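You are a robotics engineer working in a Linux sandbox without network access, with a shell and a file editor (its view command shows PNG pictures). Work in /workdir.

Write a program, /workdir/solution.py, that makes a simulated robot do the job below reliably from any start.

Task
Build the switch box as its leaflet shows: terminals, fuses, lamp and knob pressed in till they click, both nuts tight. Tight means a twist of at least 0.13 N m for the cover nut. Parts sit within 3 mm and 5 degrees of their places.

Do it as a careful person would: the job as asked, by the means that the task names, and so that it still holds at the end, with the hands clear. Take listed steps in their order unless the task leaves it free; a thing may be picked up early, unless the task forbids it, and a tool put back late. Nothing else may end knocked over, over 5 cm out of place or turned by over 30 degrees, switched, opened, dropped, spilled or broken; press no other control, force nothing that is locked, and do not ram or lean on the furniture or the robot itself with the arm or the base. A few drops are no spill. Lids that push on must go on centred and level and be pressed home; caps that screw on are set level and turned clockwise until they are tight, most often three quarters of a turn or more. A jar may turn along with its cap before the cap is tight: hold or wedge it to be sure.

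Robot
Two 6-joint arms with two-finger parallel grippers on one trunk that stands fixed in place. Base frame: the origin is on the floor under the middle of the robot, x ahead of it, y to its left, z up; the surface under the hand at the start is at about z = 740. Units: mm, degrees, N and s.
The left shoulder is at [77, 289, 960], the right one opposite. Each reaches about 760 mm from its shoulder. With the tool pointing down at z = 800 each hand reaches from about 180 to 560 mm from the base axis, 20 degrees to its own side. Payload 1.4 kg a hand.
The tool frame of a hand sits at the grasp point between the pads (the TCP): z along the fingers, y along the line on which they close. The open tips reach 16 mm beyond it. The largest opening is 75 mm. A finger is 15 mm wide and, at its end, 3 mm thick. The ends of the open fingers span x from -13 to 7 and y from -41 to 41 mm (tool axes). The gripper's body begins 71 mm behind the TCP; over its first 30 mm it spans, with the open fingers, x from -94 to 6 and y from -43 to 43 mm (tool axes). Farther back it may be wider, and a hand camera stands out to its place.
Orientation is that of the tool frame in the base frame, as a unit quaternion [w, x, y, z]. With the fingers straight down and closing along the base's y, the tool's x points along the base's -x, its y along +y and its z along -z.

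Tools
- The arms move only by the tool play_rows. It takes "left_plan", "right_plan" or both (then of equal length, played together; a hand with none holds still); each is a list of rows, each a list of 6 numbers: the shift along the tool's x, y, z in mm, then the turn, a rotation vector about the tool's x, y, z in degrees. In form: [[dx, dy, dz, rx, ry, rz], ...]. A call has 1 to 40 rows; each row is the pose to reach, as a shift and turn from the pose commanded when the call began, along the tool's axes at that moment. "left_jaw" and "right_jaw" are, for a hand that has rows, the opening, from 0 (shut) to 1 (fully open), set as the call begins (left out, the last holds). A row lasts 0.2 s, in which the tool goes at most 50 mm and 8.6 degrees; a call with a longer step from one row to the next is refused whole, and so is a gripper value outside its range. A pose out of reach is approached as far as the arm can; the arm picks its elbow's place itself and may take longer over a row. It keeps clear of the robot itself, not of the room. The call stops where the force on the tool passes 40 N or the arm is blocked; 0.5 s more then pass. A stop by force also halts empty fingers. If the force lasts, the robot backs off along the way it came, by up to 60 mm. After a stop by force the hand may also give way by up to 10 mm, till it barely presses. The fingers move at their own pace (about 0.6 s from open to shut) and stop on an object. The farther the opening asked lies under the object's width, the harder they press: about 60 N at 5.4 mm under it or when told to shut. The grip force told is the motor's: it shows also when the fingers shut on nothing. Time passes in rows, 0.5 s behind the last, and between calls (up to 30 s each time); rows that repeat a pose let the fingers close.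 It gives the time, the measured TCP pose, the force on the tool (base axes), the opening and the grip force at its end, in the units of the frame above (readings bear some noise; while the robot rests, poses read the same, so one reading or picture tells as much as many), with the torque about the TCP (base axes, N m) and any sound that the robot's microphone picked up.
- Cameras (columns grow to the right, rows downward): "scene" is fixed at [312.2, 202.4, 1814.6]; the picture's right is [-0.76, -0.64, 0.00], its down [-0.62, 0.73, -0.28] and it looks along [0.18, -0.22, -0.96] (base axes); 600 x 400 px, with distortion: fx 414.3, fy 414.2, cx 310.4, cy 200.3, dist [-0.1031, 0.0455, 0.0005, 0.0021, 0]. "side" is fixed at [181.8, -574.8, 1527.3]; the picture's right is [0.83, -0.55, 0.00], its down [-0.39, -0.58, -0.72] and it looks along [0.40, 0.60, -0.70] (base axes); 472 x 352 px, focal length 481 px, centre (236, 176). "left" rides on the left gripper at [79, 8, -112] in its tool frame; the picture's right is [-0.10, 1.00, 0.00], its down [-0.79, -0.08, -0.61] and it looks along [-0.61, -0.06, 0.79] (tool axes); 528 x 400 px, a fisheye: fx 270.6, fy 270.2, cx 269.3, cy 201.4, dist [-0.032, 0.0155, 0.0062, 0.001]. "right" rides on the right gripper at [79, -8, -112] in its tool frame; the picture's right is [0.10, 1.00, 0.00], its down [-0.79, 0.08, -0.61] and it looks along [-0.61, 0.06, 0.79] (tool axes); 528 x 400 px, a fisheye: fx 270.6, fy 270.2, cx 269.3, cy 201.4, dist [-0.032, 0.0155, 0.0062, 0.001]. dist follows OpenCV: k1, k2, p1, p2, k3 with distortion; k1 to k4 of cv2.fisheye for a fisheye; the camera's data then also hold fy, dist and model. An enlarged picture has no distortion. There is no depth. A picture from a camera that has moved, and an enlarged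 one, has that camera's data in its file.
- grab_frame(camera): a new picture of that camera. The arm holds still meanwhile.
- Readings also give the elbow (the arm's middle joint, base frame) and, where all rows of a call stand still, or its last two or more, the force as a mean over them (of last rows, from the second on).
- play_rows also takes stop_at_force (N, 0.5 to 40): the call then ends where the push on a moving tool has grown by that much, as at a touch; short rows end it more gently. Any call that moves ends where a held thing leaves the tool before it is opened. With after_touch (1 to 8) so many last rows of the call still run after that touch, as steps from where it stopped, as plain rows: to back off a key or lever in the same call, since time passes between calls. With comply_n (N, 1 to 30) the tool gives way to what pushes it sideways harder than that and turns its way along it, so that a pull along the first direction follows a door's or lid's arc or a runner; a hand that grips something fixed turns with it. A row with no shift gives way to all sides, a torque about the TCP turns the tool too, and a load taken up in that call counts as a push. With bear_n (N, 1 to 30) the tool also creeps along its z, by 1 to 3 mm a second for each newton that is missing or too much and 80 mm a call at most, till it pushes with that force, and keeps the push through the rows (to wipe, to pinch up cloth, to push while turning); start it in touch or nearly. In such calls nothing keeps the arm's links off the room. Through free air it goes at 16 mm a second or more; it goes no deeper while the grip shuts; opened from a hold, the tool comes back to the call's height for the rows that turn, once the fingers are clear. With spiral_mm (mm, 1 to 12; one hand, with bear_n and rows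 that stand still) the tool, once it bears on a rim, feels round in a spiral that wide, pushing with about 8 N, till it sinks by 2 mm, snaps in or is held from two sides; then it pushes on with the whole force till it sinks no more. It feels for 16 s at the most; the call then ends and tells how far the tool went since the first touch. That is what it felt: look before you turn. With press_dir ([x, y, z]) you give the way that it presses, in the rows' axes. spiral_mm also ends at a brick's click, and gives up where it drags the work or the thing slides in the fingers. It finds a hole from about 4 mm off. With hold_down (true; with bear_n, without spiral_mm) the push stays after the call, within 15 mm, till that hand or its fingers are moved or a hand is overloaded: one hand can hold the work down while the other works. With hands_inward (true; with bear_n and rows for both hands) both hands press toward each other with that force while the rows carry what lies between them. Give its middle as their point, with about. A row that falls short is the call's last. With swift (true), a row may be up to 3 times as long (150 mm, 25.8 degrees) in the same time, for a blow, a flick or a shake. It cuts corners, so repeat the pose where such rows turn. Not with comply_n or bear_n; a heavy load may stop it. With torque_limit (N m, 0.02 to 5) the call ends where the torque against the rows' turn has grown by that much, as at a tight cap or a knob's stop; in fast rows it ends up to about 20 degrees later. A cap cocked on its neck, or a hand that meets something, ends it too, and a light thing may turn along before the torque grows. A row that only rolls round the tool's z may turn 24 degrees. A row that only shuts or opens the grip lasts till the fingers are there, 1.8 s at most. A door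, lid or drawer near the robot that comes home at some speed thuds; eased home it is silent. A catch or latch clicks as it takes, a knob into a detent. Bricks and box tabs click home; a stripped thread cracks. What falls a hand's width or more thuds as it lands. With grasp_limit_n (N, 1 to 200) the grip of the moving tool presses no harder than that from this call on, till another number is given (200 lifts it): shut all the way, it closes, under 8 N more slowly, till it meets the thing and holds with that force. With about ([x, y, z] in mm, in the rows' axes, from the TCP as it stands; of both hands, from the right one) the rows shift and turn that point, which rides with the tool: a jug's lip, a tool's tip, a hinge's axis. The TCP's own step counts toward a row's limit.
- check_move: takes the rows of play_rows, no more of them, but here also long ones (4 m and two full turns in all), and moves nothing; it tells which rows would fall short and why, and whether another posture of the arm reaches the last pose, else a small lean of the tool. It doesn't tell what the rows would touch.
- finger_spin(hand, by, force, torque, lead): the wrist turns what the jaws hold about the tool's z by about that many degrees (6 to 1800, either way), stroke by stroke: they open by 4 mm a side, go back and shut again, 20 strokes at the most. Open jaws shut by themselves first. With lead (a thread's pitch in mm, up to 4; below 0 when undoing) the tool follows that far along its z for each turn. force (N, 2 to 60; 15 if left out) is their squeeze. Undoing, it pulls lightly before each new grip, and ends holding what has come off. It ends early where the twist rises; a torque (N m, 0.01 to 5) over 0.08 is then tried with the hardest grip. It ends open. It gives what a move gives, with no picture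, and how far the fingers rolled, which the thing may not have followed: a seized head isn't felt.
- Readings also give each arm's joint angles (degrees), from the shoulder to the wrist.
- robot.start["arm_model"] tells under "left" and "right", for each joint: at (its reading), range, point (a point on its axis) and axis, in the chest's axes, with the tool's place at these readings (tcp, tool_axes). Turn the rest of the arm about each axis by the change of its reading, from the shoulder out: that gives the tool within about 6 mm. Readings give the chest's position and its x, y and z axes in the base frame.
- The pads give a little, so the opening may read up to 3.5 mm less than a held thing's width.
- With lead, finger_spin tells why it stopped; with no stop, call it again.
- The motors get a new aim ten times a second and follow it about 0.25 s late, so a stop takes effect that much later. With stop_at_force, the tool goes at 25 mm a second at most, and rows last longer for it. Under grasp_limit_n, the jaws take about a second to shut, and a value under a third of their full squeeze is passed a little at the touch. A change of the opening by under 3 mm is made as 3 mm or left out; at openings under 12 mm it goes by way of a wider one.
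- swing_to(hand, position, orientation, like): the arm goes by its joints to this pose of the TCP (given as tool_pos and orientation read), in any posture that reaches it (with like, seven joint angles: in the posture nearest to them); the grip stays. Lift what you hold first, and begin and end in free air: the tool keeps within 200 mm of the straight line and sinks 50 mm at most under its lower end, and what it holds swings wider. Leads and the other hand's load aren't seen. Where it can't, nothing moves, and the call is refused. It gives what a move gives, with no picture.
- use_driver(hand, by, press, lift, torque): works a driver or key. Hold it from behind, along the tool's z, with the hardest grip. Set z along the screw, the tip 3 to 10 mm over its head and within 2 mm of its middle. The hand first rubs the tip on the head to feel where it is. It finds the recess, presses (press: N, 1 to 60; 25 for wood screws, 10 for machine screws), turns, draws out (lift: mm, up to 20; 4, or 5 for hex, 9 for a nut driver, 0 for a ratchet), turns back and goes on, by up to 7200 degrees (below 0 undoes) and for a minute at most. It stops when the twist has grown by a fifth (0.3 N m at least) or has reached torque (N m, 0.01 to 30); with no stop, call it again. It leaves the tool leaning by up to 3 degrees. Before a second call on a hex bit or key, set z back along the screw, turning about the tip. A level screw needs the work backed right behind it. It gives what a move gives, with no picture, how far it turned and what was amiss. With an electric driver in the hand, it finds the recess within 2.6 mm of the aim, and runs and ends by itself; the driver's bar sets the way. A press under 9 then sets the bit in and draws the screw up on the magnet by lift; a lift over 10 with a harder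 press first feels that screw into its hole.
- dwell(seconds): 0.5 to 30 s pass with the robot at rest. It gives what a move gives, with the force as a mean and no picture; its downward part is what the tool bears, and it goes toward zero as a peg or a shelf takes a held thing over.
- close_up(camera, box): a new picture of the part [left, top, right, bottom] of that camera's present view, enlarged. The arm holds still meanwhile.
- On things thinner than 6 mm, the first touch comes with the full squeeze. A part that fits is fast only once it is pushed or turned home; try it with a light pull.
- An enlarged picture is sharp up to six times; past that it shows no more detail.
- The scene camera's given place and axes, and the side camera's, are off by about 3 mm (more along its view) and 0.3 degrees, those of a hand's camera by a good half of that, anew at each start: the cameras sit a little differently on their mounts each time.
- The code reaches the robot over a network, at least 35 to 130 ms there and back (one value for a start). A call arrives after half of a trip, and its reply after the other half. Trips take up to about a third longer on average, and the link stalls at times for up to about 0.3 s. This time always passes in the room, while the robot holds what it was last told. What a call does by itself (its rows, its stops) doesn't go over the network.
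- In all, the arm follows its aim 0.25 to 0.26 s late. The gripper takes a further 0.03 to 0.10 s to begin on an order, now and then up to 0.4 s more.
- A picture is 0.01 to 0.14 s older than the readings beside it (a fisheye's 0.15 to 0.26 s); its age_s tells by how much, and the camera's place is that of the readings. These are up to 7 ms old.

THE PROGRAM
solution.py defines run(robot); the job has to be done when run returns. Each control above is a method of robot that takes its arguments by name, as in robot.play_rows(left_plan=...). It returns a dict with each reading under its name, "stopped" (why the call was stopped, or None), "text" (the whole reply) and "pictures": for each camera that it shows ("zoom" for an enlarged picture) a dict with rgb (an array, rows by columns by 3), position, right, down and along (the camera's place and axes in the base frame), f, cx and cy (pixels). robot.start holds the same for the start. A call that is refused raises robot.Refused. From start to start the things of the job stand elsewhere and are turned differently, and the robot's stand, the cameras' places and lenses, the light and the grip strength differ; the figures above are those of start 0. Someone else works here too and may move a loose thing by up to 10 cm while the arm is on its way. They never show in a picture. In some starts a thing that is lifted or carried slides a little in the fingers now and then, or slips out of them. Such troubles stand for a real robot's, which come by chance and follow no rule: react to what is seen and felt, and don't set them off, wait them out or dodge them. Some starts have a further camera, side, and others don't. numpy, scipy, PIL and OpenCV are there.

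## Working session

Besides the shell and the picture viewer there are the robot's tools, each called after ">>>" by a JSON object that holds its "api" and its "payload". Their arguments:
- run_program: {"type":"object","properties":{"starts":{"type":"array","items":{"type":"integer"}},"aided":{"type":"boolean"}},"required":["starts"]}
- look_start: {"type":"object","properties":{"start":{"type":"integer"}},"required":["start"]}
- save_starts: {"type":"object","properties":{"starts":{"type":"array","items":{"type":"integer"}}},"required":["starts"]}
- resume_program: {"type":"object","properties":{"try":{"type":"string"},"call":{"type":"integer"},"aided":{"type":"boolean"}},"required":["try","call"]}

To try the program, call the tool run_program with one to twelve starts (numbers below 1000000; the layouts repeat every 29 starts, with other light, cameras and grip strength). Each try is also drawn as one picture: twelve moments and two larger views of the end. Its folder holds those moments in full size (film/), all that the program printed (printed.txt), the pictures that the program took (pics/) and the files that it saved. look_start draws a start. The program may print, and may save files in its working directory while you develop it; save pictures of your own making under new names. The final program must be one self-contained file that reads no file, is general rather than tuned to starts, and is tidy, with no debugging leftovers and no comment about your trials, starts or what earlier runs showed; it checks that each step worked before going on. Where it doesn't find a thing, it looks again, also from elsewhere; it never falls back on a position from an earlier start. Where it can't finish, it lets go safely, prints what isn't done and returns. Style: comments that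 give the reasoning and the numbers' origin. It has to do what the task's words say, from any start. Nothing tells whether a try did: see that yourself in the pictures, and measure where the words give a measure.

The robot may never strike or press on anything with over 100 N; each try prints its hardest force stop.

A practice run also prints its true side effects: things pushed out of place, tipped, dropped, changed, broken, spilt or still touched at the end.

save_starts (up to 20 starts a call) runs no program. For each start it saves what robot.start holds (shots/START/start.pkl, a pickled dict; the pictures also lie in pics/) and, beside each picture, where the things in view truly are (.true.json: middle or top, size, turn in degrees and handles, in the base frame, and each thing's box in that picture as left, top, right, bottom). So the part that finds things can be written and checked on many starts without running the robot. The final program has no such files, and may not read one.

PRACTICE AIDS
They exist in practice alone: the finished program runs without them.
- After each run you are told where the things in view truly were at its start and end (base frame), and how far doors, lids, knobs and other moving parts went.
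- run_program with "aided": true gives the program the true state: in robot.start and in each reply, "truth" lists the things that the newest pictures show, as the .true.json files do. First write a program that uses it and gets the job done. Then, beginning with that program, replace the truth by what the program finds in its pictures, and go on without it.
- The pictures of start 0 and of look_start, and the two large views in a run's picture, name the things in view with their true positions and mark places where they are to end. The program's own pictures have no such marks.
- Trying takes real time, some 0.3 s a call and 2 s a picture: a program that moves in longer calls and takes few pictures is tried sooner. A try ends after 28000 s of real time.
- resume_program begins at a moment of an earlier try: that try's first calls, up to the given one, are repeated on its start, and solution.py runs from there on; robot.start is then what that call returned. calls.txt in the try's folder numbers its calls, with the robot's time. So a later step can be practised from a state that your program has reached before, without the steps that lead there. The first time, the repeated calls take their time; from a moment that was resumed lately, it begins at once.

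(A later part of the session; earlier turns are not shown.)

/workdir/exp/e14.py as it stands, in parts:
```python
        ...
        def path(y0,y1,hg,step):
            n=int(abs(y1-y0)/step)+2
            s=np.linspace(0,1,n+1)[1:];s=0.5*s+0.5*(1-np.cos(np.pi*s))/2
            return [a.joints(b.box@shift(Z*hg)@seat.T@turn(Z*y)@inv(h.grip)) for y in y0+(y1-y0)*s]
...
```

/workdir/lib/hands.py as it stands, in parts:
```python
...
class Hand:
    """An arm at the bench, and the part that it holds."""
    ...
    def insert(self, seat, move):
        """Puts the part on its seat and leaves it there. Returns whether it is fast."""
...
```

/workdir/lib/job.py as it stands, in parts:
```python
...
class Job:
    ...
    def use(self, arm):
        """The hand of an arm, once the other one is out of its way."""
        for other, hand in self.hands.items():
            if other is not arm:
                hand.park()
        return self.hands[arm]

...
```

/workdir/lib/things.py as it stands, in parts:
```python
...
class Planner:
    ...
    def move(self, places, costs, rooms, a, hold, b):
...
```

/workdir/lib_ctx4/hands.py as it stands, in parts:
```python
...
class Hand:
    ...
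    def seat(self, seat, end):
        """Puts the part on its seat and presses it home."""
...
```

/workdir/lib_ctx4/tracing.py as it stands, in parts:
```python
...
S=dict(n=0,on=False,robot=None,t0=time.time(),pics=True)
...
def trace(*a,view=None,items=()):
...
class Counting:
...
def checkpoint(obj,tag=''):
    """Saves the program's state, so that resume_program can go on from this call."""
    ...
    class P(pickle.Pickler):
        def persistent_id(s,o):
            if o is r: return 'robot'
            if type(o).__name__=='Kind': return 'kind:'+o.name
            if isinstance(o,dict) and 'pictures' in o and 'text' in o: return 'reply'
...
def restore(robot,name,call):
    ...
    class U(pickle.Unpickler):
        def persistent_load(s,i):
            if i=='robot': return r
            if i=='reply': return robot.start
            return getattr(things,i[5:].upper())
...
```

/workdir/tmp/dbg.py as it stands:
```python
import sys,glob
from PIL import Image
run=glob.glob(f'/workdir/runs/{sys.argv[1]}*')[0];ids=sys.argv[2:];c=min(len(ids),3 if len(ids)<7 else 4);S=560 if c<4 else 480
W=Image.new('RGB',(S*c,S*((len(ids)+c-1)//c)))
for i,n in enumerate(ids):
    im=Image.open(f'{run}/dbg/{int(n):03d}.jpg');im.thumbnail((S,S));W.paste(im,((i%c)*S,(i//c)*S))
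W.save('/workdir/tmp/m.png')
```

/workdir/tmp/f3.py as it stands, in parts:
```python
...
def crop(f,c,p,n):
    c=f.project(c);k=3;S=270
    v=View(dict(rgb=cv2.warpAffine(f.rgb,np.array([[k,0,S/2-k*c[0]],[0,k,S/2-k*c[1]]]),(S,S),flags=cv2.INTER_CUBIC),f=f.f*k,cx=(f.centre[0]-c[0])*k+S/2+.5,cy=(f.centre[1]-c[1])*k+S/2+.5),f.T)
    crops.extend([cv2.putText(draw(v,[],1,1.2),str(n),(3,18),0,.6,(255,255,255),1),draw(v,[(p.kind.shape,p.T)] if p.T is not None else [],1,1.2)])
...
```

```bash
cd /workdir; (cd tmp; nohup python3 p2.py > p2.out 2>&1 &) ; cat > exp/dev.py <<'E'
import sys;sys.path.insert(0,'/workdir/lib')
import job,hands,tracing,numpy as np
from tracing import *
RESUME=None      # (run folder, call)
NUTS=True
def truth(name):
    t=S['robot'].truth
    if not t: return ''
    t=t if isinstance(t,list) else t['things']
    return [(x['centre'],x['foot_top_z'],x['yaw'],x['tilt']) for x in t if x['name'] in (name,'switch box') and x['centre'][2]>768 and abs(x['centre'][0]-520)<70]
insp=hands.Hand.inspect
def inspect(self,part,seat,move):
    h=insp(self,part,seat,move);trace('   truth',truth(part.name));return h
hands.Hand.inspect=inspect
if not NUTS:
    fin=job.Job.finish
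    def finish(self,seat,move,fast):
        if seat.fastening!='thread': return fin(self,seat,move,fast)
        self.use(move.arm).inspect(move.part,seat,move);move.part.done=True;return True
    job.Job.finish=finish
def run(robot):
    if not RESUME: return job.run(Counting(robot))
    j=restore(robot,*RESUME);j.troubles=job.Mishap,job.Blocked,robot.Refused
    n=sum(p.done for p in j.bench.parts);j.steps=j.steps[len(j.steps)-12+n:];j.prepare=lambda:None
    job.Job,J=(lambda robot:j),job.Job
    tracing.checkpoint0=tracing.checkpoint
    def ck(o,tag):
        job.Job=J;p=o.__dict__.pop('prepare',None);tracing.checkpoint(o,tag)
    job.checkpoint=ck
    job.run(S['robot'])
E
python3 - <<'E'
s=open('/workdir/lib/tracing.py').read()
s=s.replace("            if type(o).__name__=='Kind'","            if o is r.Refused: return 'refused'\n            if type(o).__name__=='Kind'")
s=s.replace("            if i=='reply'","            if i=='refused': return robot.Refused\n            if i=='reply'")
open('/workdir/lib/tracing.py','w').write(s)
E
cp exp/dev.py solution.py
```

```text
(no output)
```

>>> {"api": "run_program", "payload": {"starts": [5], "aided": true}}

```text
start 5: the program ran to its end; ended at 1603 s after 903 calls; force stops 0; side effects: none; picture: runs/026_start5/film.png
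truly, at the start (base frame, mm): cable grommet middle [409.0, -7.0, 765.0], turned -76.0 degrees; cable grommet middle [440.0, 126.0, 765.0], turned 72.0 degrees; cover panel middle [606.0, 195.0, 776.0], turned -90.0 degrees; grey terminal middle [647.0, -292.0, 759.0], turned 33.0 degrees; blue terminal middle [421.0, -270.0, 766.0], turned -90.0 degrees; green terminal middle [448.0, -197.0, 759.0], turned 89.0 degrees; fuse carrier middle [559.0, -173.0, 761.0], turned -89.0 degrees; cover nut middle [407.0, 285.0, 759.0], turned -71.0 degrees; fuse carrier middle [556.0, -265.0, 768.0], turned -90.0 degrees; cover nut middle [343.0, -273.0, 747.0], turned -23.0 degrees; pilot lamp middle [556.0, -325.0, 768.0], turned 90.0 degrees; fluted knob middle [479.0, -266.0, 760.0], turned 68.0 degrees; switch box middle [521.0, -30.0, 781.0], turned -90.0 degrees; assembly board middle [521.0, -30.0, 752.0], turned -90.0 degrees
truly, at the end (base frame, mm): cable grommet middle [486.0, -119.0, 781.0], turned -92.0 degrees; cover panel middle [518.0, -31.0, 806.0], turned -92.0 degrees; grey terminal middle [536.0, 19.0, 771.0], turned 88.0 degrees; blue terminal middle [536.0, 2.0, 771.0], turned 87.0 degrees; green terminal middle [535.0, -15.0, 771.0], turned -92.0 degrees; fuse carrier middle [533.0, -47.0, 774.0], turned -92.0 degrees; cover nut middle [521.0, 45.0, 803.0], turned 151.0 degrees; fuse carrier middle [532.0, -77.0, 774.0], turned -92.0 degrees; cover nut middle [516.0, -107.0, 803.0], turned -40.0 degrees; pilot lamp middle [556.0, -325.0, 768.0], turned 90.0 degrees; fluted knob middle [478.0, -266.0, 760.0], turned 68.0 degrees; folded work shirt middle [489.0, 496.0, 769.0], turned -89.0 degrees; ear defenders middle [100.0, -900.0, 1001.0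], turned 170.0 degrees; folded work shirt middle [506.0, 501.0, 749.0], turned -91.0 degrees; safety goggles middle [-100.0, -800.0, 997.0], turned -170.0 degrees
grey terminal: the grey terminal has slid too far in the fingers
grey terminal: the grey terminal does not sit in the fingers as it should
fuse carrier: the fingers meet something at the fuse carrier
fuse carrier: the fingers meet something at the fuse carrier
fuse carrier: the fingers meet something at the fuse carrier
fluted knob: no fluted knob is to be seen
fluted knob: the fluted knob is not where it was
fluted knob: the fluted knob is not where it was
fluted knob: the fluted knob is not where it was
fluted knob: the fluted knob is not where it was
fluted knob: the fluted knob is not where it was
fluted knob: the fluted knob is not where it was
fluted knob: the fluted knob is not where it was
fluted knob: the fluted knob is not where it was
fluted knob: the fluted knob is not where it was
Not done: fluted knob, pilot lamp
```

```bash
cd /workdir; cat tmp/p2.out; grep -e PLAN -e TROUBLE -e INSPECT -e truth -e SURVEY -e CKPT -e 'survey box' runs/026_start5/trace.txt | cut -c1-220
```

```text
0 moves 17 12s
1 moves 18 22s
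2 moves 19 22s
3 moves 15 11s
4 moves 17 13s
5 moves 18 18s
6 moves 16 12s
7 moves 18 19s 
  NONE no cable grommet is in reach
8 moves 20 19s 
   grey ter 1.6s r w40 d1.5 CD45>BD45 (1.1,0.0)@-131,-69,14 | l w40 d1.5 CD25>CD25 (0.0,0.4)
9 moves 16 14s 
  NONE no grey terminal is in reach
10 moves 21 19s 
   cover nu 1.1s l w21 d7.0 BD0>BD0 (0.0,0.0)@-130,190,11 | l w21 d1.5 BD35>CD55 (0.0,0.5) stroke 96
11 moves 17 16s
12 moves 18 23s
13 moves 16 16s 
  NONE no grey terminal is in reach
14 moves 19 18s
15 moves 16 10s 
   blue ter 1.1s l w40 d1.5 BD35>CD55 (0.9,0.0)@-50,169,14 | l w40 d1.5 CD40>CD40 (0.0,0.1)
16 moves 14 19s 
  NONE no grey terminal is in reach 
   fuse car 1.3s r w42 d1.5 CD40>CD40 (0.9,0.0)@-130,-211,9 | r w42 d4.0 BD35>CD55 (0.0,0.8)
17 moves 23 23s
18 moves 19 19s
19 moves 18 13s
20 moves 20 26s
21 moves 18 19s
22 moves 16 16s
23 moves 18 21s
24 moves 18 17s
25 moves 21 25s 
   cable gr 0.1s l w13 d1.5 CD40>CD40 (1.0,0.1)
26 moves 18 16s 
   cover nu 1.0s r w21 d1.5 CD35>CD35 (0.0,0.5) stroke 96
27 moves 18 16s 
  NONE no grey terminal is in reach 
   fuse car 1.4s r w18 d1.5 CD35>CD35 (1.3,0.0)@-70,-169,9 | r w42 d1.5 CD50>BD40 (0.0,0.1)@35,-234,16 | r w18 d1.5 CD35>CD35 (0.0,0.3)
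28 moves 19 19s 
   grey ter 1.5s r w40 d1.5 CD45>BD45 (1.0,0.0)@-131,-50,14 | l w40 d1.5 CD25>CD25 (0.0,0.5)
[21 14s] survey box 0.78 [ 0.06  0.41  0.02  0.   -0.    0.  ] 
[21 20s] SURVEY missing []  #1
[44 75s] CKPT 44 green terminal t= 71.90 
[44 83s] PLAN green terminal ['r w40 d4.0 BD0>BD0 (0.0,0.0)@-130,-150,7', 'r w40 d1.5 BD35>CD55 (0.0,0.0)@-130,-150,14', 'r w40 d7.0 CD35>CD35 (0.0,0.1)'] 
[94 200s] INSPECT green terminal [-0.09 -0.54  0.13  0.98  0.19 -0.02] 0.80 
[94 200s]    truth [([537.0, -14.0, 771.0], [757.0, 785.0], -90.0, 0), ([521.0, -30.0, 781.0], [752.0, 810.0], -90.0, 0)] 
[94 200s] CKPT 94 blue terminal t= 166.30 
[94 202s] PLAN blue terminal ['r w14 d10.0 CD0>BD0 (0.0,0.0)@-129,89,14', 'l w40 d1.5 CD40>CD40 (0.0,0.2)'] 
[135 317s] INSPECT blue terminal [ 0.02 -0.19  0.33  2.22 -0.21 -0.4 ] 0.81 
[135 317s]    truth [([537.0, 3.0, 771.0], [757.0, 785.0], 89.0, 0), ([521.0, -30.0, 781.0], [752.0, 810.0], -90.0, 0)] 
[135 317s] CKPT 135 grey terminal t= 252.60 
[135 321s] PLAN grey terminal ['r w40 d1.5 CD35>CD35 (0.1,0.1)@-129,-170,7', 'r w40 d1.5 BD35>CD55 (0.0,0.0)@-129,-170,14', 'l w40 d7.0 CD40>CD40 (0.0,0.9)'] 
[159 390s] TROUBLE grey terminal the grey terminal has slid too far in the fingers 
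[180 422s] survey box 0.74 [ 0.85  0.34  0.02  0.   -0.    0.08] 
[180 429s] SURVEY missing ['fluted knob']  #38
[180 431s] PLAN grey terminal ['l w40 d1.5 CD45>BD45 (0.2,0.0)@-130,90,14', 'l w40 d7.0 CD40>CD40 (0.0,0.9)'] 
[217 528s] TROUBLE grey terminal the grey terminal does not sit in the fingers as it should 
[240 567s] survey box 0.75 [-0.1   0.31  0.02  0.   -0.   -0.44] 
[240 572s] SURVEY missing ['fluted knob']  #48
[240 573s] PLAN grey terminal ['l w40 d1.5 CD25>CD25 (0.0,0.9)'] 
[263 633s] INSPECT grey terminal [-0.01  0.3   0.92 -0.78 -0.57  0.59] 0.58 
[263 633s]    truth [([537.0, 21.0, 771.0], [757.0, 785.0], 90.0, 0), ([521.0, -29.0, 781.0], [752.0, 810.0], -90.0, 0)] 
[263 633s] CKPT 263 fuse carrier t= 500.00 
[263 635s] PLAN fuse carrier ['r w42 d4.0 BD5>BD5 (0.0,0.0)@-129,-172,9', 'r w42 d4.0 BD35>CD55 (0.0,0.7)'] 
[270 650s] TROUBLE fuse carrier the fingers meet something at the fuse carrier 
[288 664s] survey box 0.73 [-0.32  0.14  0.02  0.   -0.   -0.05] 
[288 668s] SURVEY missing ['fluted knob']  #57
[288 669s] PLAN fuse carrier ['r w42 d4.0 CD20>CD20 (0.0,0.0)@-128,-172,9', 'r w42 d4.0 BD35>CD55 (0.0,0.7)'] 
[308 726s] TROUBLE fuse carrier the fingers meet something at the fuse carrier 
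[326 743s] survey box 0.73 [ 0.01  0.02  0.02  0.   -0.    0.01] 
[326 747s] SURVEY missing ['fluted knob']  #61
[326 749s] PLAN fuse carrier ['r w42 d4.0 BD0>CD0 (0.0,0.0)@-128,-172,9', 'r w42 d4.0 BD35>CD55 (0.0,0.7)'] 
[346 796s] TROUBLE fuse carrier the fingers meet something at the fuse carrier 
[364 814s] survey box 0.73 [ 0.01  0.    0.02  0.   -0.    0.  ] 
[364 818s] SURVEY missing ['fluted knob']  #65
[364 821s] PLAN fuse carrier ['r w42 d4.0 BD0>CD0 (0.0,0.0)@-128,-172,9', 'r w42 d4.0 BD35>CD55 (0.0,0.7)'] 
[416 966s] INSPECT fuse carrier [ 0.31 -0.35 -0.83 -0.83 -0.01 -0.05] 0.85 
[416 966s]    truth [([536.0, -46.0, 774.0], [760.0, 789.0], -90.0, 1), ([520.0, -30.0, 781.0], [752.0, 810.0], -90.0, 0)] 
[416 966s] CKPT 416 fuse carrier t= 742.40 
[416 967s] PLAN fuse carrier ['r w18 d1.5 CD20>CD20 (0.0,0.2)'] 
[441 1030s] INSPECT fuse carrier [ 0.09 -0.27 -3.23 -0.92 -0.54 -0.17] 0.57 
[441 1030s]    truth [([536.0, -46.0, 774.0], [760.0, 789.0], -90.0, 1), ([536.0, -76.0, 774.0], [760.0, 789.0], -90.0, 1), ([521.0, -30.0, 781.0], [752.0, 810.0], -90.0, 0)] 
[441 1030s] CKPT 441 cable grommet t= 779.90 
[441 1030s] PLAN cable grommet ['l w13 d10.0 CD15>CD15 (0.0,0.0)'] 
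[464 1081s] INSPECT cable grommet [-0.46  0.51 -0.43 -0.17  0.23  0.14] 0.91 
[464 1081s]    truth [([491.0, 61.0, 781.0], [768.0, 793.0], 90.0, 0), ([521.0, -30.0, 781.0], [752.0, 810.0], -90.0, 0)] 
[464 1081s] CKPT 464 cable grommet t= 819.80 
[464 1081s] PLAN cable grommet ['r w13 d10.0 CD15>CD15 (0.0,0.0)'] 
[489 1135s] INSPECT cable grommet [ 0.31  0.25 -0.15  0.37  0.25  0.59] 0.79 
[489 1135s]    truth [([490.0, -119.0, 781.0], [768.0, 793.0], -90.0, 0), ([491.0, 61.0, 781.0], [768.0, 793.0], 90.0, 0), ([520.0, -30.0, 781.0], [752.0, 810.0], -90.0, 0)] 
[489 1135s] CKPT 489 cover panel t= 862.70 
[489 1135s] PLAN cover panel ['l w60 d10.0 CD35>CD35 (0.0,0.1)'] 
[514 1195s] INSPECT cover panel [-0.18 -0.16 -1.46 -0.01  0.22 -0.19] 0.95 
[514 1195s]    truth [([520.0, -30.0, 806.0], [794.0, 818.0], -91.0, 0), ([520.0, -30.0, 781.0], [752.0, 810.0], -90.0, 0)] 
[514 1195s] CKPT 514 cover nut t= 905.30 
[514 1196s] PLAN cover nut ['l w21 d4.0 CD20>CD20 (0.0,0.2)'] 
[542 1274s] INSPECT cover nut [ 0.14  0.71  7.04  0.34 -0.12  0.  ] 0.56 
[542 1274s]    truth [([520.0, 47.0, 809.0], [802.0, 817.0], 171.0, 0), ([520.0, -29.0, 781.0], [752.0, 810.0], -90.0, 0)] 
[612 1659s] INSPECT cover nut [ 0.13  1.11  1.77  0.62 -0.03  0.01] 0.57 
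[612 1659s]    truth [([522.0, 46.0, 803.0], [796.0, 811.0], 152.0, 0), ([521.0, -30.0, 781.0], [752.0, 810.0], -91.0, 0)] 
[612 1659s] CKPT 612 cover nut t= 1150.50 
[612 1660s] PLAN cover nut ['r w21 d4.0 CD15>CD15 (0.0,0.1)'] 
[638 1721s] INSPECT cover nut [-0.22  0.29  7.5   0.72  0.18  0.  ] 0.58 
[638 1721s]    truth [([522.0, 46.0, 803.0], [796.0, 811.0], 152.0, 0), ([519.0, -106.0, 809.0], [802.0, 817.0], -15.0, 0), ([520.0, -30.0, 781.0], [752.0, 810.0], -91.0, 0)] 
[740 2155s] INSPECT cover nut [-0.32  0.74  2.27  0.82  0.11  0.  ] 0.58 
[740 2155s]    truth [([521.0, 45.0, 803.0], [796.0, 811.0], 151.0, 0), ([516.0, -107.0, 803.0], [796.0, 811.0], -40.0, 0), ([518.0, -31.0, 781.0], [752.0, 810.0], -92.0, 0)] 
[740 2155s] CKPT 740 fluted knob t= 1417.60 
[740 2155s] TROUBLE fluted knob no fluted knob is to be seen 
[756 2168s] survey box 0.91 [ 0.07 -0.3   0.    0.    0.   -0.03] 
[756 2169s] SURVEY missing []  #133
[756 2171s] PLAN fluted knob ['l w27 d1.5 CD60>BD20 (0.1,0.0)'] 
[758 2178s] TROUBLE fluted knob the fluted knob is not where it was 
[774 2191s] survey box 0.91 [-0.  0.  0.  0.  0.  0.] 
[774 2192s] SURVEY missing []  #135
[774 2194s] PLAN fluted knob ['r w27 d1.5 CD61>BD20 (0.1,0.0)'] 
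[776 2202s] TROUBLE fluted knob the fluted knob is not where it was 
[792 2214s] survey box 0.91 [-0.  0.  0.  0.  0.  0.] 
[792 2215s] SURVEY missing []  #137
[792 2217s] PLAN fluted knob ['l w27 d1.5 CD45>BD35 (0.0,0.2)'] 
[794 2224s] TROUBLE fluted knob the fluted knob is not where it was 
[810 2238s] survey box 0.91 [-0. -0.  0.  0.  0. -0.] 
[810 2239s] SURVEY missing []  #139
[810 2241s] PLAN fluted knob ['r w27 d1.5 CD45>BD35 (0.0,0.2)'] 
[812 2248s] TROUBLE fluted knob the fluted knob is not where it was 
[828 2261s] survey box 0.91 [0. 0. 0. 0. 0. 0.] 
[828 2262s] SURVEY missing []  #141
[828 2266s] PLAN fluted knob ['r w27 d7.0 CD35>CD45 (0.0,0.0)@-126,-34,14', 'l w27 d1.5 CD55>BD35 (0.0,0.2)'] 
[830 2275s] TROUBLE fluted knob the fluted knob is not where it was 
[846 2286s] survey box 0.91 [-0.  0.  0.  0.  0. -0.] 
[846 2287s] SURVEY missing []  #143
[846 2289s] PLAN fluted knob ['r w27 d1.5 CD33>BD50 (0.2,0.4)'] 
[848 2296s] TROUBLE fluted knob the fluted knob is not where it was 
[864 2308s] survey box 0.91 [-0. -0.  0.  0.  0. -0.] 
[864 2309s] SURVEY missing []  #145
[864 2312s] PLAN fluted knob ['l w27 d7.0 CD45>CD55 (0.0,0.1)@-136,205,14', 'r w27 d1.5 CD50>BD40 (0.0,0.2)'] 
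[866 2321s] TROUBLE fluted knob the fluted knob is not where it was 
[882 2333s] survey box 0.91 [-0.  0.  0.  0.  0. -0.] 
[882 2334s] SURVEY missing []  #147
[882 2337s] PLAN fluted knob ['r w27 d7.0 CD35>CD30 (0.7,0.0)@-122,-134,14', 'l w27 d1.5 CD55>BD35 (0.0,0.2)'] 
[884 2345s] TROUBLE fluted knob the fluted knob is not where it was 
[900 2358s] survey box 0.91 [ 0. -0.  0.  0.  0.  0.] 
[900 2359s] SURVEY missing []  #149
[900 2361s] PLAN fluted knob ['l w27 d1.5 CD33>BD50 (0.5,0.4)'] 
[902 2368s] TROUBLE fluted knob the fluted knob is not where it was 
```

View /workdir/runs/026_start5/film.png

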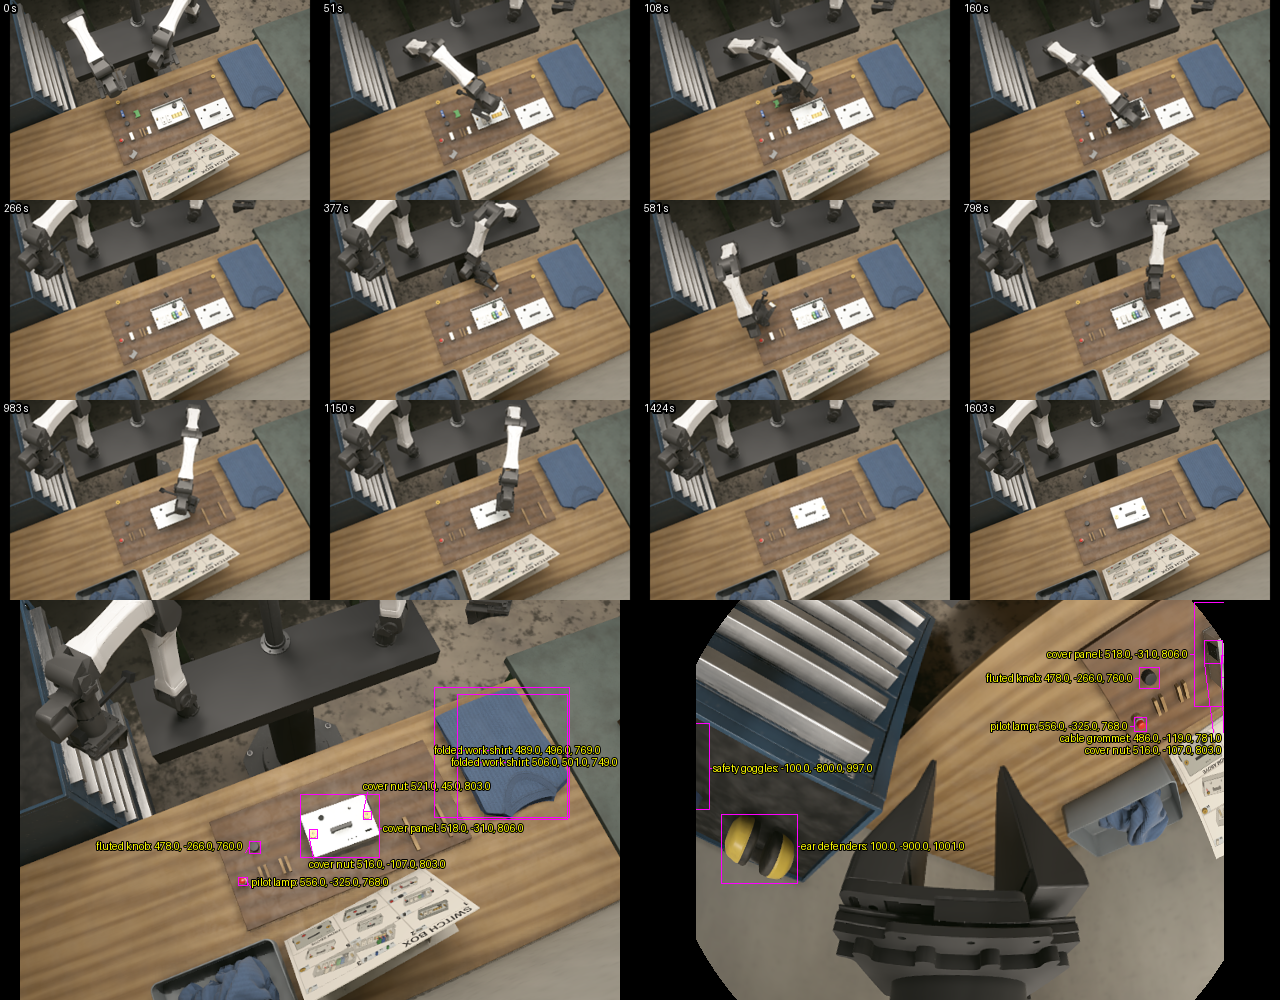

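```bash
cd /workdir; python3 - <<'E'
from PIL import Image
ims=[Image.open(f'runs/026_start5/dbg/{n:03d}.jpg') for n in (1,38,133)]
print([i.size for i in ims])
W=Image.new('RGB',(1500,3*400))
for k,i in enumerate(ims):
    w,h=i.size;W.paste(i.crop((w-1500,h//2-330,w,h//2+330)).resize((909,400)),(0,400*k))
for k,n in enumerate((134,37,47)):
    i=Image.open(f'runs/026_start5/dbg/{n:03d}.jpg');i.thumbnail((590,400));W.paste(i,(910,400*k))
W.save('tmp/m.png')
E
grep -v -e lead runs/026_start5/trace.txt | awk '/CKPT 135/,/CKPT 263/' | grep -v -e cand -e found | cut -c1-200 | head -90
```

```text
[(2430, 1320), (2430, 1320), (2430, 1320)]
[135 317s] CKPT 135 grey terminal t= 252.60 
[135 321s] PLAN grey terminal ['r w40 d1.5 CD35>CD35 (0.1,0.1)@-129,-170,7', 'r w40 d1.5 BD35>CD55 (0.0,0.0)@-129,-170,14', 'l w40 d7.0 CD40>CD40 (0.0,0.9)'] 
[138 334s] refit grey terminal 269 0.73 0.16 [ 647.02 -297.68  758.88] [-1.05 -0.58 -0.12] [-0.18 -0.05 -0.11] [69.95 70.34 56.01 70.8  -1.84 14.64 -0.61 12.69]  #34
[139 336s]   settle 0 [-0.34  0.48 -0.92 -0.01  0.07 -0.01] 
[140 338s]   settle 0 [-0.67 -0.31 -2.14  0.04  0.19 -0.04] 
[141 339s]   settle 1 [ 1.29  0.22 -0.51  0.43 -0.23  0.09] 
[142 340s]   settle 2 [ 1.09  0.31 -0.51  0.6  -0.22  0.13] 
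[142 340s] at grasp [ 1.74  0.57 -0.66  1.51 -0.56  0.34] 
[143 341s] shut 39.10 59.80 
[146 354s] grip grey terminal 39.10 218 0.67 0.08 [-0.39 -0.06 -0.09 -0.14  0.17  0.16]  #35
[147 358s]   settle 0 [ 0.05  0.1   0.19  0.19  0.01 -0.02] 
[148 361s] laid [ 0.8   0.47  0.56  0.39 -0.   -0.13] [-2.3 -0.1  3.1] 
[153 371s] refit grey terminal 183 0.77 1.10 [ 389.94 -205.31  759.69] [-1.71 -1.68  0.7 ] [-0.46 -0.01  1.84] [ 48.29  48.27  48.3   48.29 -10.01  22.27  22.27  22.29]  #36
[154 373s]   settle 0 [ 0.43  0.09 -0.27 -0.14  0.14  0.2 ] 
[155 375s]   settle 0 [ 0.45  0.29 -0.87 -0.06  0.04  0.07] 
[155 375s] at grasp [ 0.22  0.07 -1.14 -0.14  0.11  0.18] 
[156 377s] shut 39.10 60.20 
[159 390s] grip grey terminal 39.10 139 0.84 0.51 [ 0.22 -0.07 -1.18 -0.3   2.15 -0.33]  #37
[159 390s] TROUBLE grey terminal the grey terminal has slid too far in the fingers 
[180 422s] survey box 0.74 [ 0.85  0.34  0.02  0.   -0.    0.08] 
[180 429s] SURVEY missing ['fluted knob']  #38
[180 431s] PLAN grey terminal ['l w40 d1.5 CD45>BD45 (0.2,0.0)@-130,90,14', 'l w40 d7.0 CD40>CD40 (0.0,0.9)'] 
[183 445s] refit grey terminal 229 0.75 4.49 [ 394.52 -203.77  760.46] [ 1.81 -0.72  1.46] [-1.26 -0.17  0.35] [ 58.51  58.37  58.42  58.22  -3.    15.56  16.39 -13.78]  #39
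[184 447s]   settle 0 [-0.38 -0.54 -0.05 -0.09  0.17 -0.02] 
[185 448s]   settle 0 [ 0.02  0.03 -0.84  0.07  0.11  0.05] 
[185 448s] at grasp [-0.18  0.33 -1.09  0.18  0.28  0.11] 
[186 451s] shut 38.80 60.30 
[189 461s] grip grey terminal 38.80 153 0.67 0.31 [ 0.27 -0.2  -0.66 -0.19  1.19 -0.1 ]  #40
[190 465s]   settle 0 [ 0.27 -0.2   0.15 -0.12  0.04  0.02] 
[191 468s] laid [ 0.57 -1.07 -0.95 -0.3   0.43  0.08] [-1.   2.2  3.7] 
[197 480s] refit grey terminal 240 0.65 0.35 [392.82  56.26 766.2 ] [ 0.49 -0.1   0.2 ] [0.39 0.08 0.1 ] [ 56.83  57.27 -15.92  11.26  -0.38  12.86   1.47 -32.79]  #41
[198 482s]   settle 0 [-0.14 -0.91  0.09 -0.01 -0.12 -0.1 ] 
[199 483s]   settle 0 [ 0.24 -0.47  1.04 -0.   -0.06 -0.07] 
[200 484s]   settle 1 [-0.06  0.4   0.47  0.05  0.09 -0.  ] 
[200 484s] at grasp [ 0.1   0.49  0.62  0.13  0.22 -0.  ] 
[201 486s] shut 39.10 59.90 
[204 499s] grip grey terminal 39.10 201 0.70 0.07 [-0.18  0.08 -0.1   0.19  0.45  0.04]  #42
[205 499s] learn left 1 985 0.91 1.62 [-0.18  0.67 -0.13 -0.1  -0.02  0.02]  #43
[205 499s] box [-0.04  0.51  0.   -0.    0.   -0.01] 
[207 504s] learn left 1 715 0.81 0.98 [-0.06  0.4  -0.29  0.05  0.02  0.04]  #44
[207 504s] box [-0.03  0.62  0.    0.   -0.    0.02] 
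[208 506s] grip grey terminal 39.10 163 0.52 1.71 [-3.45 -0.07 -0.86  0.31 20.69 -0.42]  #45
[208 506s]   settle 0 [  2.93 -10.69  -2.06 -17.54  -0.27  -0.18] 
[209 509s]   settle 1 [ 4.55 -9.54 -2.39 -5.82 -2.47  0.86] 
[210 511s]   settle 2 [ 5.41 -6.27 -0.97 -2.95 -2.5   0.91] 
[211 514s]   settle 3 [ 8.2  -2.55 -0.82 -1.71 -2.42  1.06] 
[212 517s]   settle 4 [ 8.06 -3.19 -0.64 -1.63 -2.43  1.03] 
[213 520s]   settle 5 [ 7.93 -3.72 -0.77 -1.47 -2.47  1.03] 
[214 522s]   settle 6 [ 7.83 -3.86 -0.78 -1.47 -2.45  1.04] 
[215 525s]   settle 7 [ 7.64 -4.26 -0.84 -1.41 -2.46  1.03] 
[216 526s] learn left 1 304 0.66 10.41 [-0.89 -0.18 -1.8  -0.   -0.07 -0.09]  #46
[216 526s] box [-0.15  0.53  0.   -0.    0.   -0.03] 
[217 528s] grip grey terminal 39.10 177 0.28 6.17 [ 1.47 -0.01  1.37 -1.33 -7.89  1.96]  #47
[217 528s] TROUBLE grey terminal the grey terminal does not sit in the fingers as it should 
[240 567s] survey box 0.75 [-0.1   0.31  0.02  0.   -0.   -0.44] 
[240 572s] SURVEY missing ['fluted knob']  #48
[240 573s] PLAN grey terminal ['l w40 d1.5 CD25>CD25 (0.0,0.9)'] 
[242 585s] refit grey terminal 236 0.69 0.45 [392.19  58.03 766.68] [ 0.04 -0.3   0.68] [ 0.03  0.34 -0.12] [ 57.39  57.45 -12.66 -13.28  -7.05   4.97  -9.82 -12.71]  #49
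[243 586s]   settle 0 [ 0.05  0.72  0.13 -0.03 -0.13  0.03] 
[244 588s]   settle 0 [-0.03  0.48  1.63 -0.04 -0.05  0.  ] 
[245 589s]   settle 1 [-0.18  0.35  0.28 -0.05  0.06  0.02] 
[245 589s] at grasp [-0.19  0.51  0.37 -0.12  0.15  0.06] 
[246 590s] shut 39.10 59.70 
[249 603s] grip grey terminal 39.10 195 0.74 0.22 [-0.49  0.07 -0.42  0.32  1.4   0.  ]  #50
[250 604s] learn left 1 1012 0.91 3.61 [ 1.18 -0.45  0.48 -0.06  0.09  0.05]  #51
[250 604s] box [-0.08  0.8   0.   -0.    0.   -0.47] 
[252 609s] learn left 1 843 0.88 14.24 [-1.73  1.   -1.09  0.05  0.14  0.02]  #52
[252 609s] box [-0.43  1.03  0.   -0.    0.   -0.44] 
[253 610s] grip grey terminal 39.10 194 0.55 0.05 [-0.05  0.04 -0.01  0.12  0.1   0.17]  #53
[253 610s]   settle 0 [ 1.68 -0.19  1.14 -0.34 -0.59  0.23] 
[254 612s]   settle 1 [-0.27 -0.59  0.1  -0.28 -0.26  0.32] 
[255 614s] landed [0. 0. 0.] [ 0.83 -0.63 -4.77 -0.38 -0.6   0.4 ] [-3.   0.1  0.5] [-26.59  64.59  46.88  53.39 -25.3  -60.1 ] 
[256 617s] press 8 [ 0.33 -1.23  2.48 -0.3  -0.14  0.32] [ 3.9 -0.4 11.5] [] 
[257 620s] press 14 [ 1.21 -2.35  3.87 -0.5  -0.37  0.22] [-0.9  0.3 14.1] [] 
[258 624s] press 20 [ 2.92 -3.46  7.17 -0.79 -0.77  0.17] [ 0.6 -0.3 21.2] ['heard: snap'] 
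[262 632s] learn left 3 1192 0.91 2.54 [ 0.46 -0.28  0.83  0.    0.04  0.07]  #54
[262 632s] box [ 0.01  0.78  0.   -0.    0.   -0.37] 
[263 633s] refit grey terminal 158 0.58 0.75 [538.5   16.94 771.52] [-0.01  0.3   0.92] [-0.79 -0.56  0.59] [ 29.29  30.26 -11.24 -18.35  -2.14  24.97  -9.47 -18.35]  #55
[263 633s] INSPECT grey terminal [-0.01  0.3   0.92 -0.78 -0.57  0.59] 0.58 
[263 633s]    truth [([537.0, 21.0, 771.0], [757.0, 785.0], 90.0, 0), ([521.0, -29.0, 781.0], [752.0, 810.0], -90.0, 0)] 
[263 633s] CKPT 263 fuse carrier t= 500.00 
```

View /workdir/tmp/m.png

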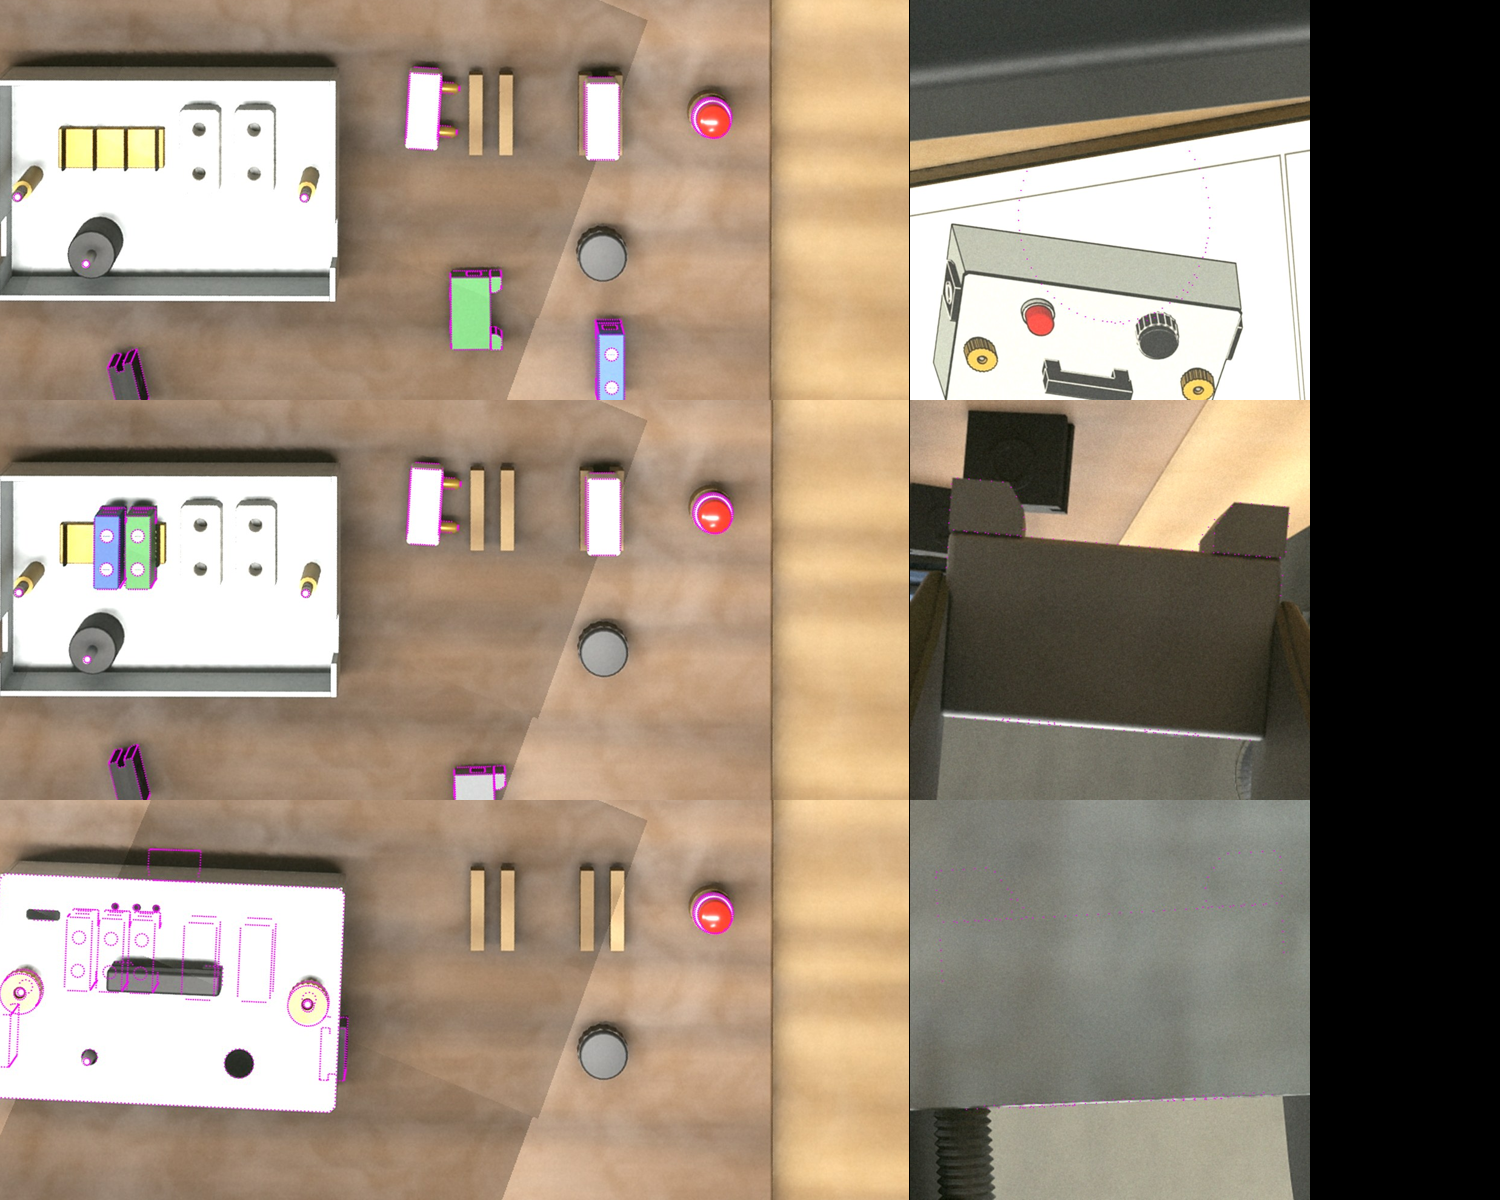

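```bash
cd /workdir; grep -v -e lead runs/026_start5/trace.txt | awk '/CKPT 263/,/CKPT 416/' | grep -v -e cand -e found -e 'box \[' -e learn| cut -c1-170 | head -75; python3 tmp/dbg.py 026 45 53 56 59 60 64
```

```text
[263 633s] CKPT 263 fuse carrier t= 500.00 
[263 635s] PLAN fuse carrier ['r w42 d4.0 BD5>BD5 (0.0,0.0)@-129,-172,9', 'r w42 d4.0 BD35>CD55 (0.0,0.7)'] 
[266 645s] refit fuse carrier 162 0.76 8.46 [ 558.55 -176.83  760.41] [-1.28  0.66 -0.59] [-2.    0.16  0.07] [ 45.41  41.67  -0.72  49.5  -28.94  13.69  21.29   3.39]  #
[267 646s]   settle 0 [ 0.28  0.39 -0.36  0.    0.02  0.  ] 
[268 648s]   settle 0 [-0.11  0.03 -1.44 -0.01  0.1   0.01] 
[269 649s]   settle 1 [-0.95  0.39 -3.44  0.44  0.34 -0.13] 
[270 650s]   settle 2 [-0.97 -0.21 -3.72  0.32  0.34 -0.11] 
[270 650s] at grasp [-3.6  -0.72 -4.84  0.79  0.85 -0.29] 
[270 650s] TROUBLE fuse carrier the fingers meet something at the fuse carrier 
[288 664s] survey box 0.73 [-0.32  0.14  0.02  0.   -0.   -0.05] 
[288 668s] SURVEY missing ['fluted knob']  #57
[288 669s] PLAN fuse carrier ['r w42 d4.0 CD20>CD20 (0.0,0.0)@-128,-172,9', 'r w42 d4.0 BD35>CD55 (0.0,0.7)'] 
[290 678s] refit fuse carrier 185 0.66 2.10 [ 559.44 -177.59  759.68] [-0.37 -0.1  -1.32] [-0.8   0.04 -0.04] [ 41.79  41.04  40.9   28.5  -15.21  20.51   9.11   8.44]  #
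[291 680s]   settle 0 [-1.01  0.37  0.37 -0.05  0.18 -0.05] 
[292 681s]   settle 1 [-0.22  0.11  0.39 -0.11  0.07 -0.08] 
[293 683s]   settle 0 [-0.32  0.29  0.59 -0.05  0.02 -0.02] 
[293 683s] at grasp [-0.28  0.6   0.76 -0.12  0.04 -0.06] 
[294 685s] shut 41.00 60.40 
[297 701s] grip fuse carrier 41.00 146 0.59 0.43 [-0.94  0.14  0.81 -0.17  1.25 -0.33]  #59
[298 705s]   settle 0 [ 0.18 -0.1   0.32 -0.13 -0.06  0.02] 
[299 708s] laid [ 1.38 -0.4   0.9  -0.28 -0.09  0.02] [-1.3 -1.2  3.9] 
[304 717s] refit fuse carrier 147 0.71 3.44 [ 387.65 -200.9   760.65] [-4.    2.74 -0.34] [ 0.71  0.66 -0.36] [-20.36  38.4   15.68   7.23 -25.39  21.56  -1.55  -6.11]  #
[305 719s]   settle 0 [-0.68  0.19  0.28  0.05  0.01 -0.12] 
[306 722s]   settle 0 [ 2.34 -0.42 -5.33 -0.07 -0.   -0.04] 
[307 724s]   settle 1 [ 2.28 -0.36 -5.27 -0.07 -0.   -0.03] 
[308 726s]   settle 2 [ 2.22 -0.33 -5.18 -0.07 -0.01 -0.03] 
[308 726s] at grasp [-0.45 -0.39 -6.74 -0.18 -0.03 -0.07] 
[308 726s] TROUBLE fuse carrier the fingers meet something at the fuse carrier 
[326 743s] survey box 0.73 [ 0.01  0.02  0.02  0.   -0.    0.01] 
[326 747s] SURVEY missing ['fluted knob']  #61
[326 749s] PLAN fuse carrier ['r w42 d4.0 BD0>CD0 (0.0,0.0)@-128,-172,9', 'r w42 d4.0 BD35>CD55 (0.0,0.7)'] 
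[328 757s] refit fuse carrier 185 0.71 1.55 [ 390.58 -201.59  759.87] [-1.63  0.73 -1.13] [-0.57 -0.24 -0.4 ] [ 44.94  44.91  44.97  44.83 -10.78  19.44  19.37  19.55]  #
[329 759s]   settle 0 [-0.95  0.39  0.07  0.01  0.15 -0.12] 
[330 760s]   settle 1 [-0.09 -0.06  0.01 -0.08  0.02 -0.08] 
[331 762s]   settle 0 [-0.5   0.23 -0.45  0.    0.02 -0.06] 
[331 762s] at grasp [-1.26  0.35 -0.58  0.    0.04 -0.16] 
[332 765s] shut 41.00 60.20 
[335 773s] grip fuse carrier 41.00 163 0.62 1.26 [ 0.44  0.01 -1.09  0.17 -4.    0.28]  #63
[336 777s]   settle 0 [-0.21  0.   -0.25  0.12  0.18  0.03] 
[337 780s] laid [-1.24  0.06 -0.31  0.26  0.26  0.19] [-1.8 -0.1  3.4] 
[342 787s] refit fuse carrier 127 0.83 1.54 [ 390.96 -203.04  760.33] [-0.69  0.6  -0.67] [0.6  0.52 0.12] [ 49.73  49.75  14.76  13.64 -19.27  30.91  30.9   19.49]  #64
[343 789s]   settle 0 [ 0.31 -0.36  0.08  0.01 -0.12 -0.03] 
[344 792s]   settle 0 [ 3.78 -0.49 -5.5  -0.2  -0.19 -0.03] 
[345 794s]   settle 1 [ 3.68 -0.43 -5.47 -0.2  -0.2  -0.01] 
[346 796s]   settle 2 [ 3.56 -0.38 -5.47 -0.19 -0.2   0.02] 
[346 796s] at grasp [ 1.72 -0.44 -7.1  -0.47 -0.49  0.04] 
[346 796s] TROUBLE fuse carrier the fingers meet something at the fuse carrier 
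[364 814s] survey box 0.73 [ 0.01  0.    0.02  0.   -0.    0.  ] 
[364 818s] SURVEY missing ['fluted knob']  #65
[364 821s] PLAN fuse carrier ['r w42 d4.0 BD0>CD0 (0.0,0.0)@-128,-172,9', 'r w42 d4.0 BD35>CD55 (0.0,0.7)'] 
[366 829s] refit fuse carrier 185 0.72 1.89 [ 393.85 -204.07  759.49] [-2.01  0.42 -1.51] [-0.51 -0.2  -0.21] [ 43.72  43.93  43.92  43.89 -12.39  18.67  18.61  18.5 ]  #
[367 831s]   settle 0 [ 0.55  0.23  0.03 -0.   -0.03 -0.01] 
[368 833s]   settle 0 [-0.39  0.07  0.34  0.02  0.01 -0.03] 
[368 833s] at grasp [-0.44  0.17  0.44  0.05  0.01 -0.08] 
[369 836s] shut 41.00 59.80 
[372 843s] grip fuse carrier 41.00 164 0.62 1.53 [ 0.97  0.04 -1.27  0.36 -3.81  0.21]  #67
[373 848s]   settle 0 [ 0.13 -0.16 -0.25  0.13 -0.    0.03] 
[374 851s] laid [ 0.72 -0.64 -0.11  0.31 -0.16  0.14] [-2.6 -0.6  4.1] 
[379 859s] refit fuse carrier 157 0.65 1.52 [ 389.68 -202.3   760.5 ] [-1.97  1.34 -0.5 ] [ 0.52  0.5  -0.04] [ 11.47  37.16  18.09  20.82 -17.78  20.81  24.73  26.03]  #
[380 861s]   settle 0 [-0.66  0.16 -0.2   0.04  0.11  0.02] 
[381 864s]   settle 0 [ 1.26 -0.02 -3.9  -0.08  0.09  0.01] 
[382 866s]   settle 1 [ 1.22  0.02 -3.81 -0.08  0.08  0.02] 
[383 868s]   settle 2 [ 1.15 -0.1  -3.82 -0.12  0.06  0.05] 
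[383 868s] at grasp [-1.22 -0.02 -4.97 -0.29  0.16  0.13] 
[384 871s] shut 41.00 59.80 
[388 886s] grip fuse carrier 41.00 126 0.87 0.29 [ 0.63 -0.13 -0.45  0.31  1.03 -0.15]  #69
[392 895s] grip fuse carrier 41.00 109 0.51 0.96 [ -2.41   0.05  -0.95   0.29 -31.56   0.24]  #72
[392 895s]   settle 0 [  1.34 -14.57  -3.76 -25.87   0.49   0.38] 
[393 901s]   settle 1 [17.17 21.55 -2.29 -6.74  3.29  0.45] 
[394 904s]   settle 2 [ 1.02 -6.3  -0.3  -3.51  4.57  0.03] 
[395 906s]   settle 3 [-1.   -1.88  0.   -2.26  3.41  0.61] 
[396 909s]   settle 4 [-1.61  0.15  0.2  -1.54  2.59  0.66] 
[397 912s]   settle 5 [-0.85 -0.36 -0.04 -1.62  2.41  1.05] 
[398 915s]   settle 6 [-0.7  -0.55 -0.17 -1.64  2.31  1.35] 
[399 918s]   settle 7 [-0.78 -0.41 -0.11 -1.62  2.4   1.11] 
```

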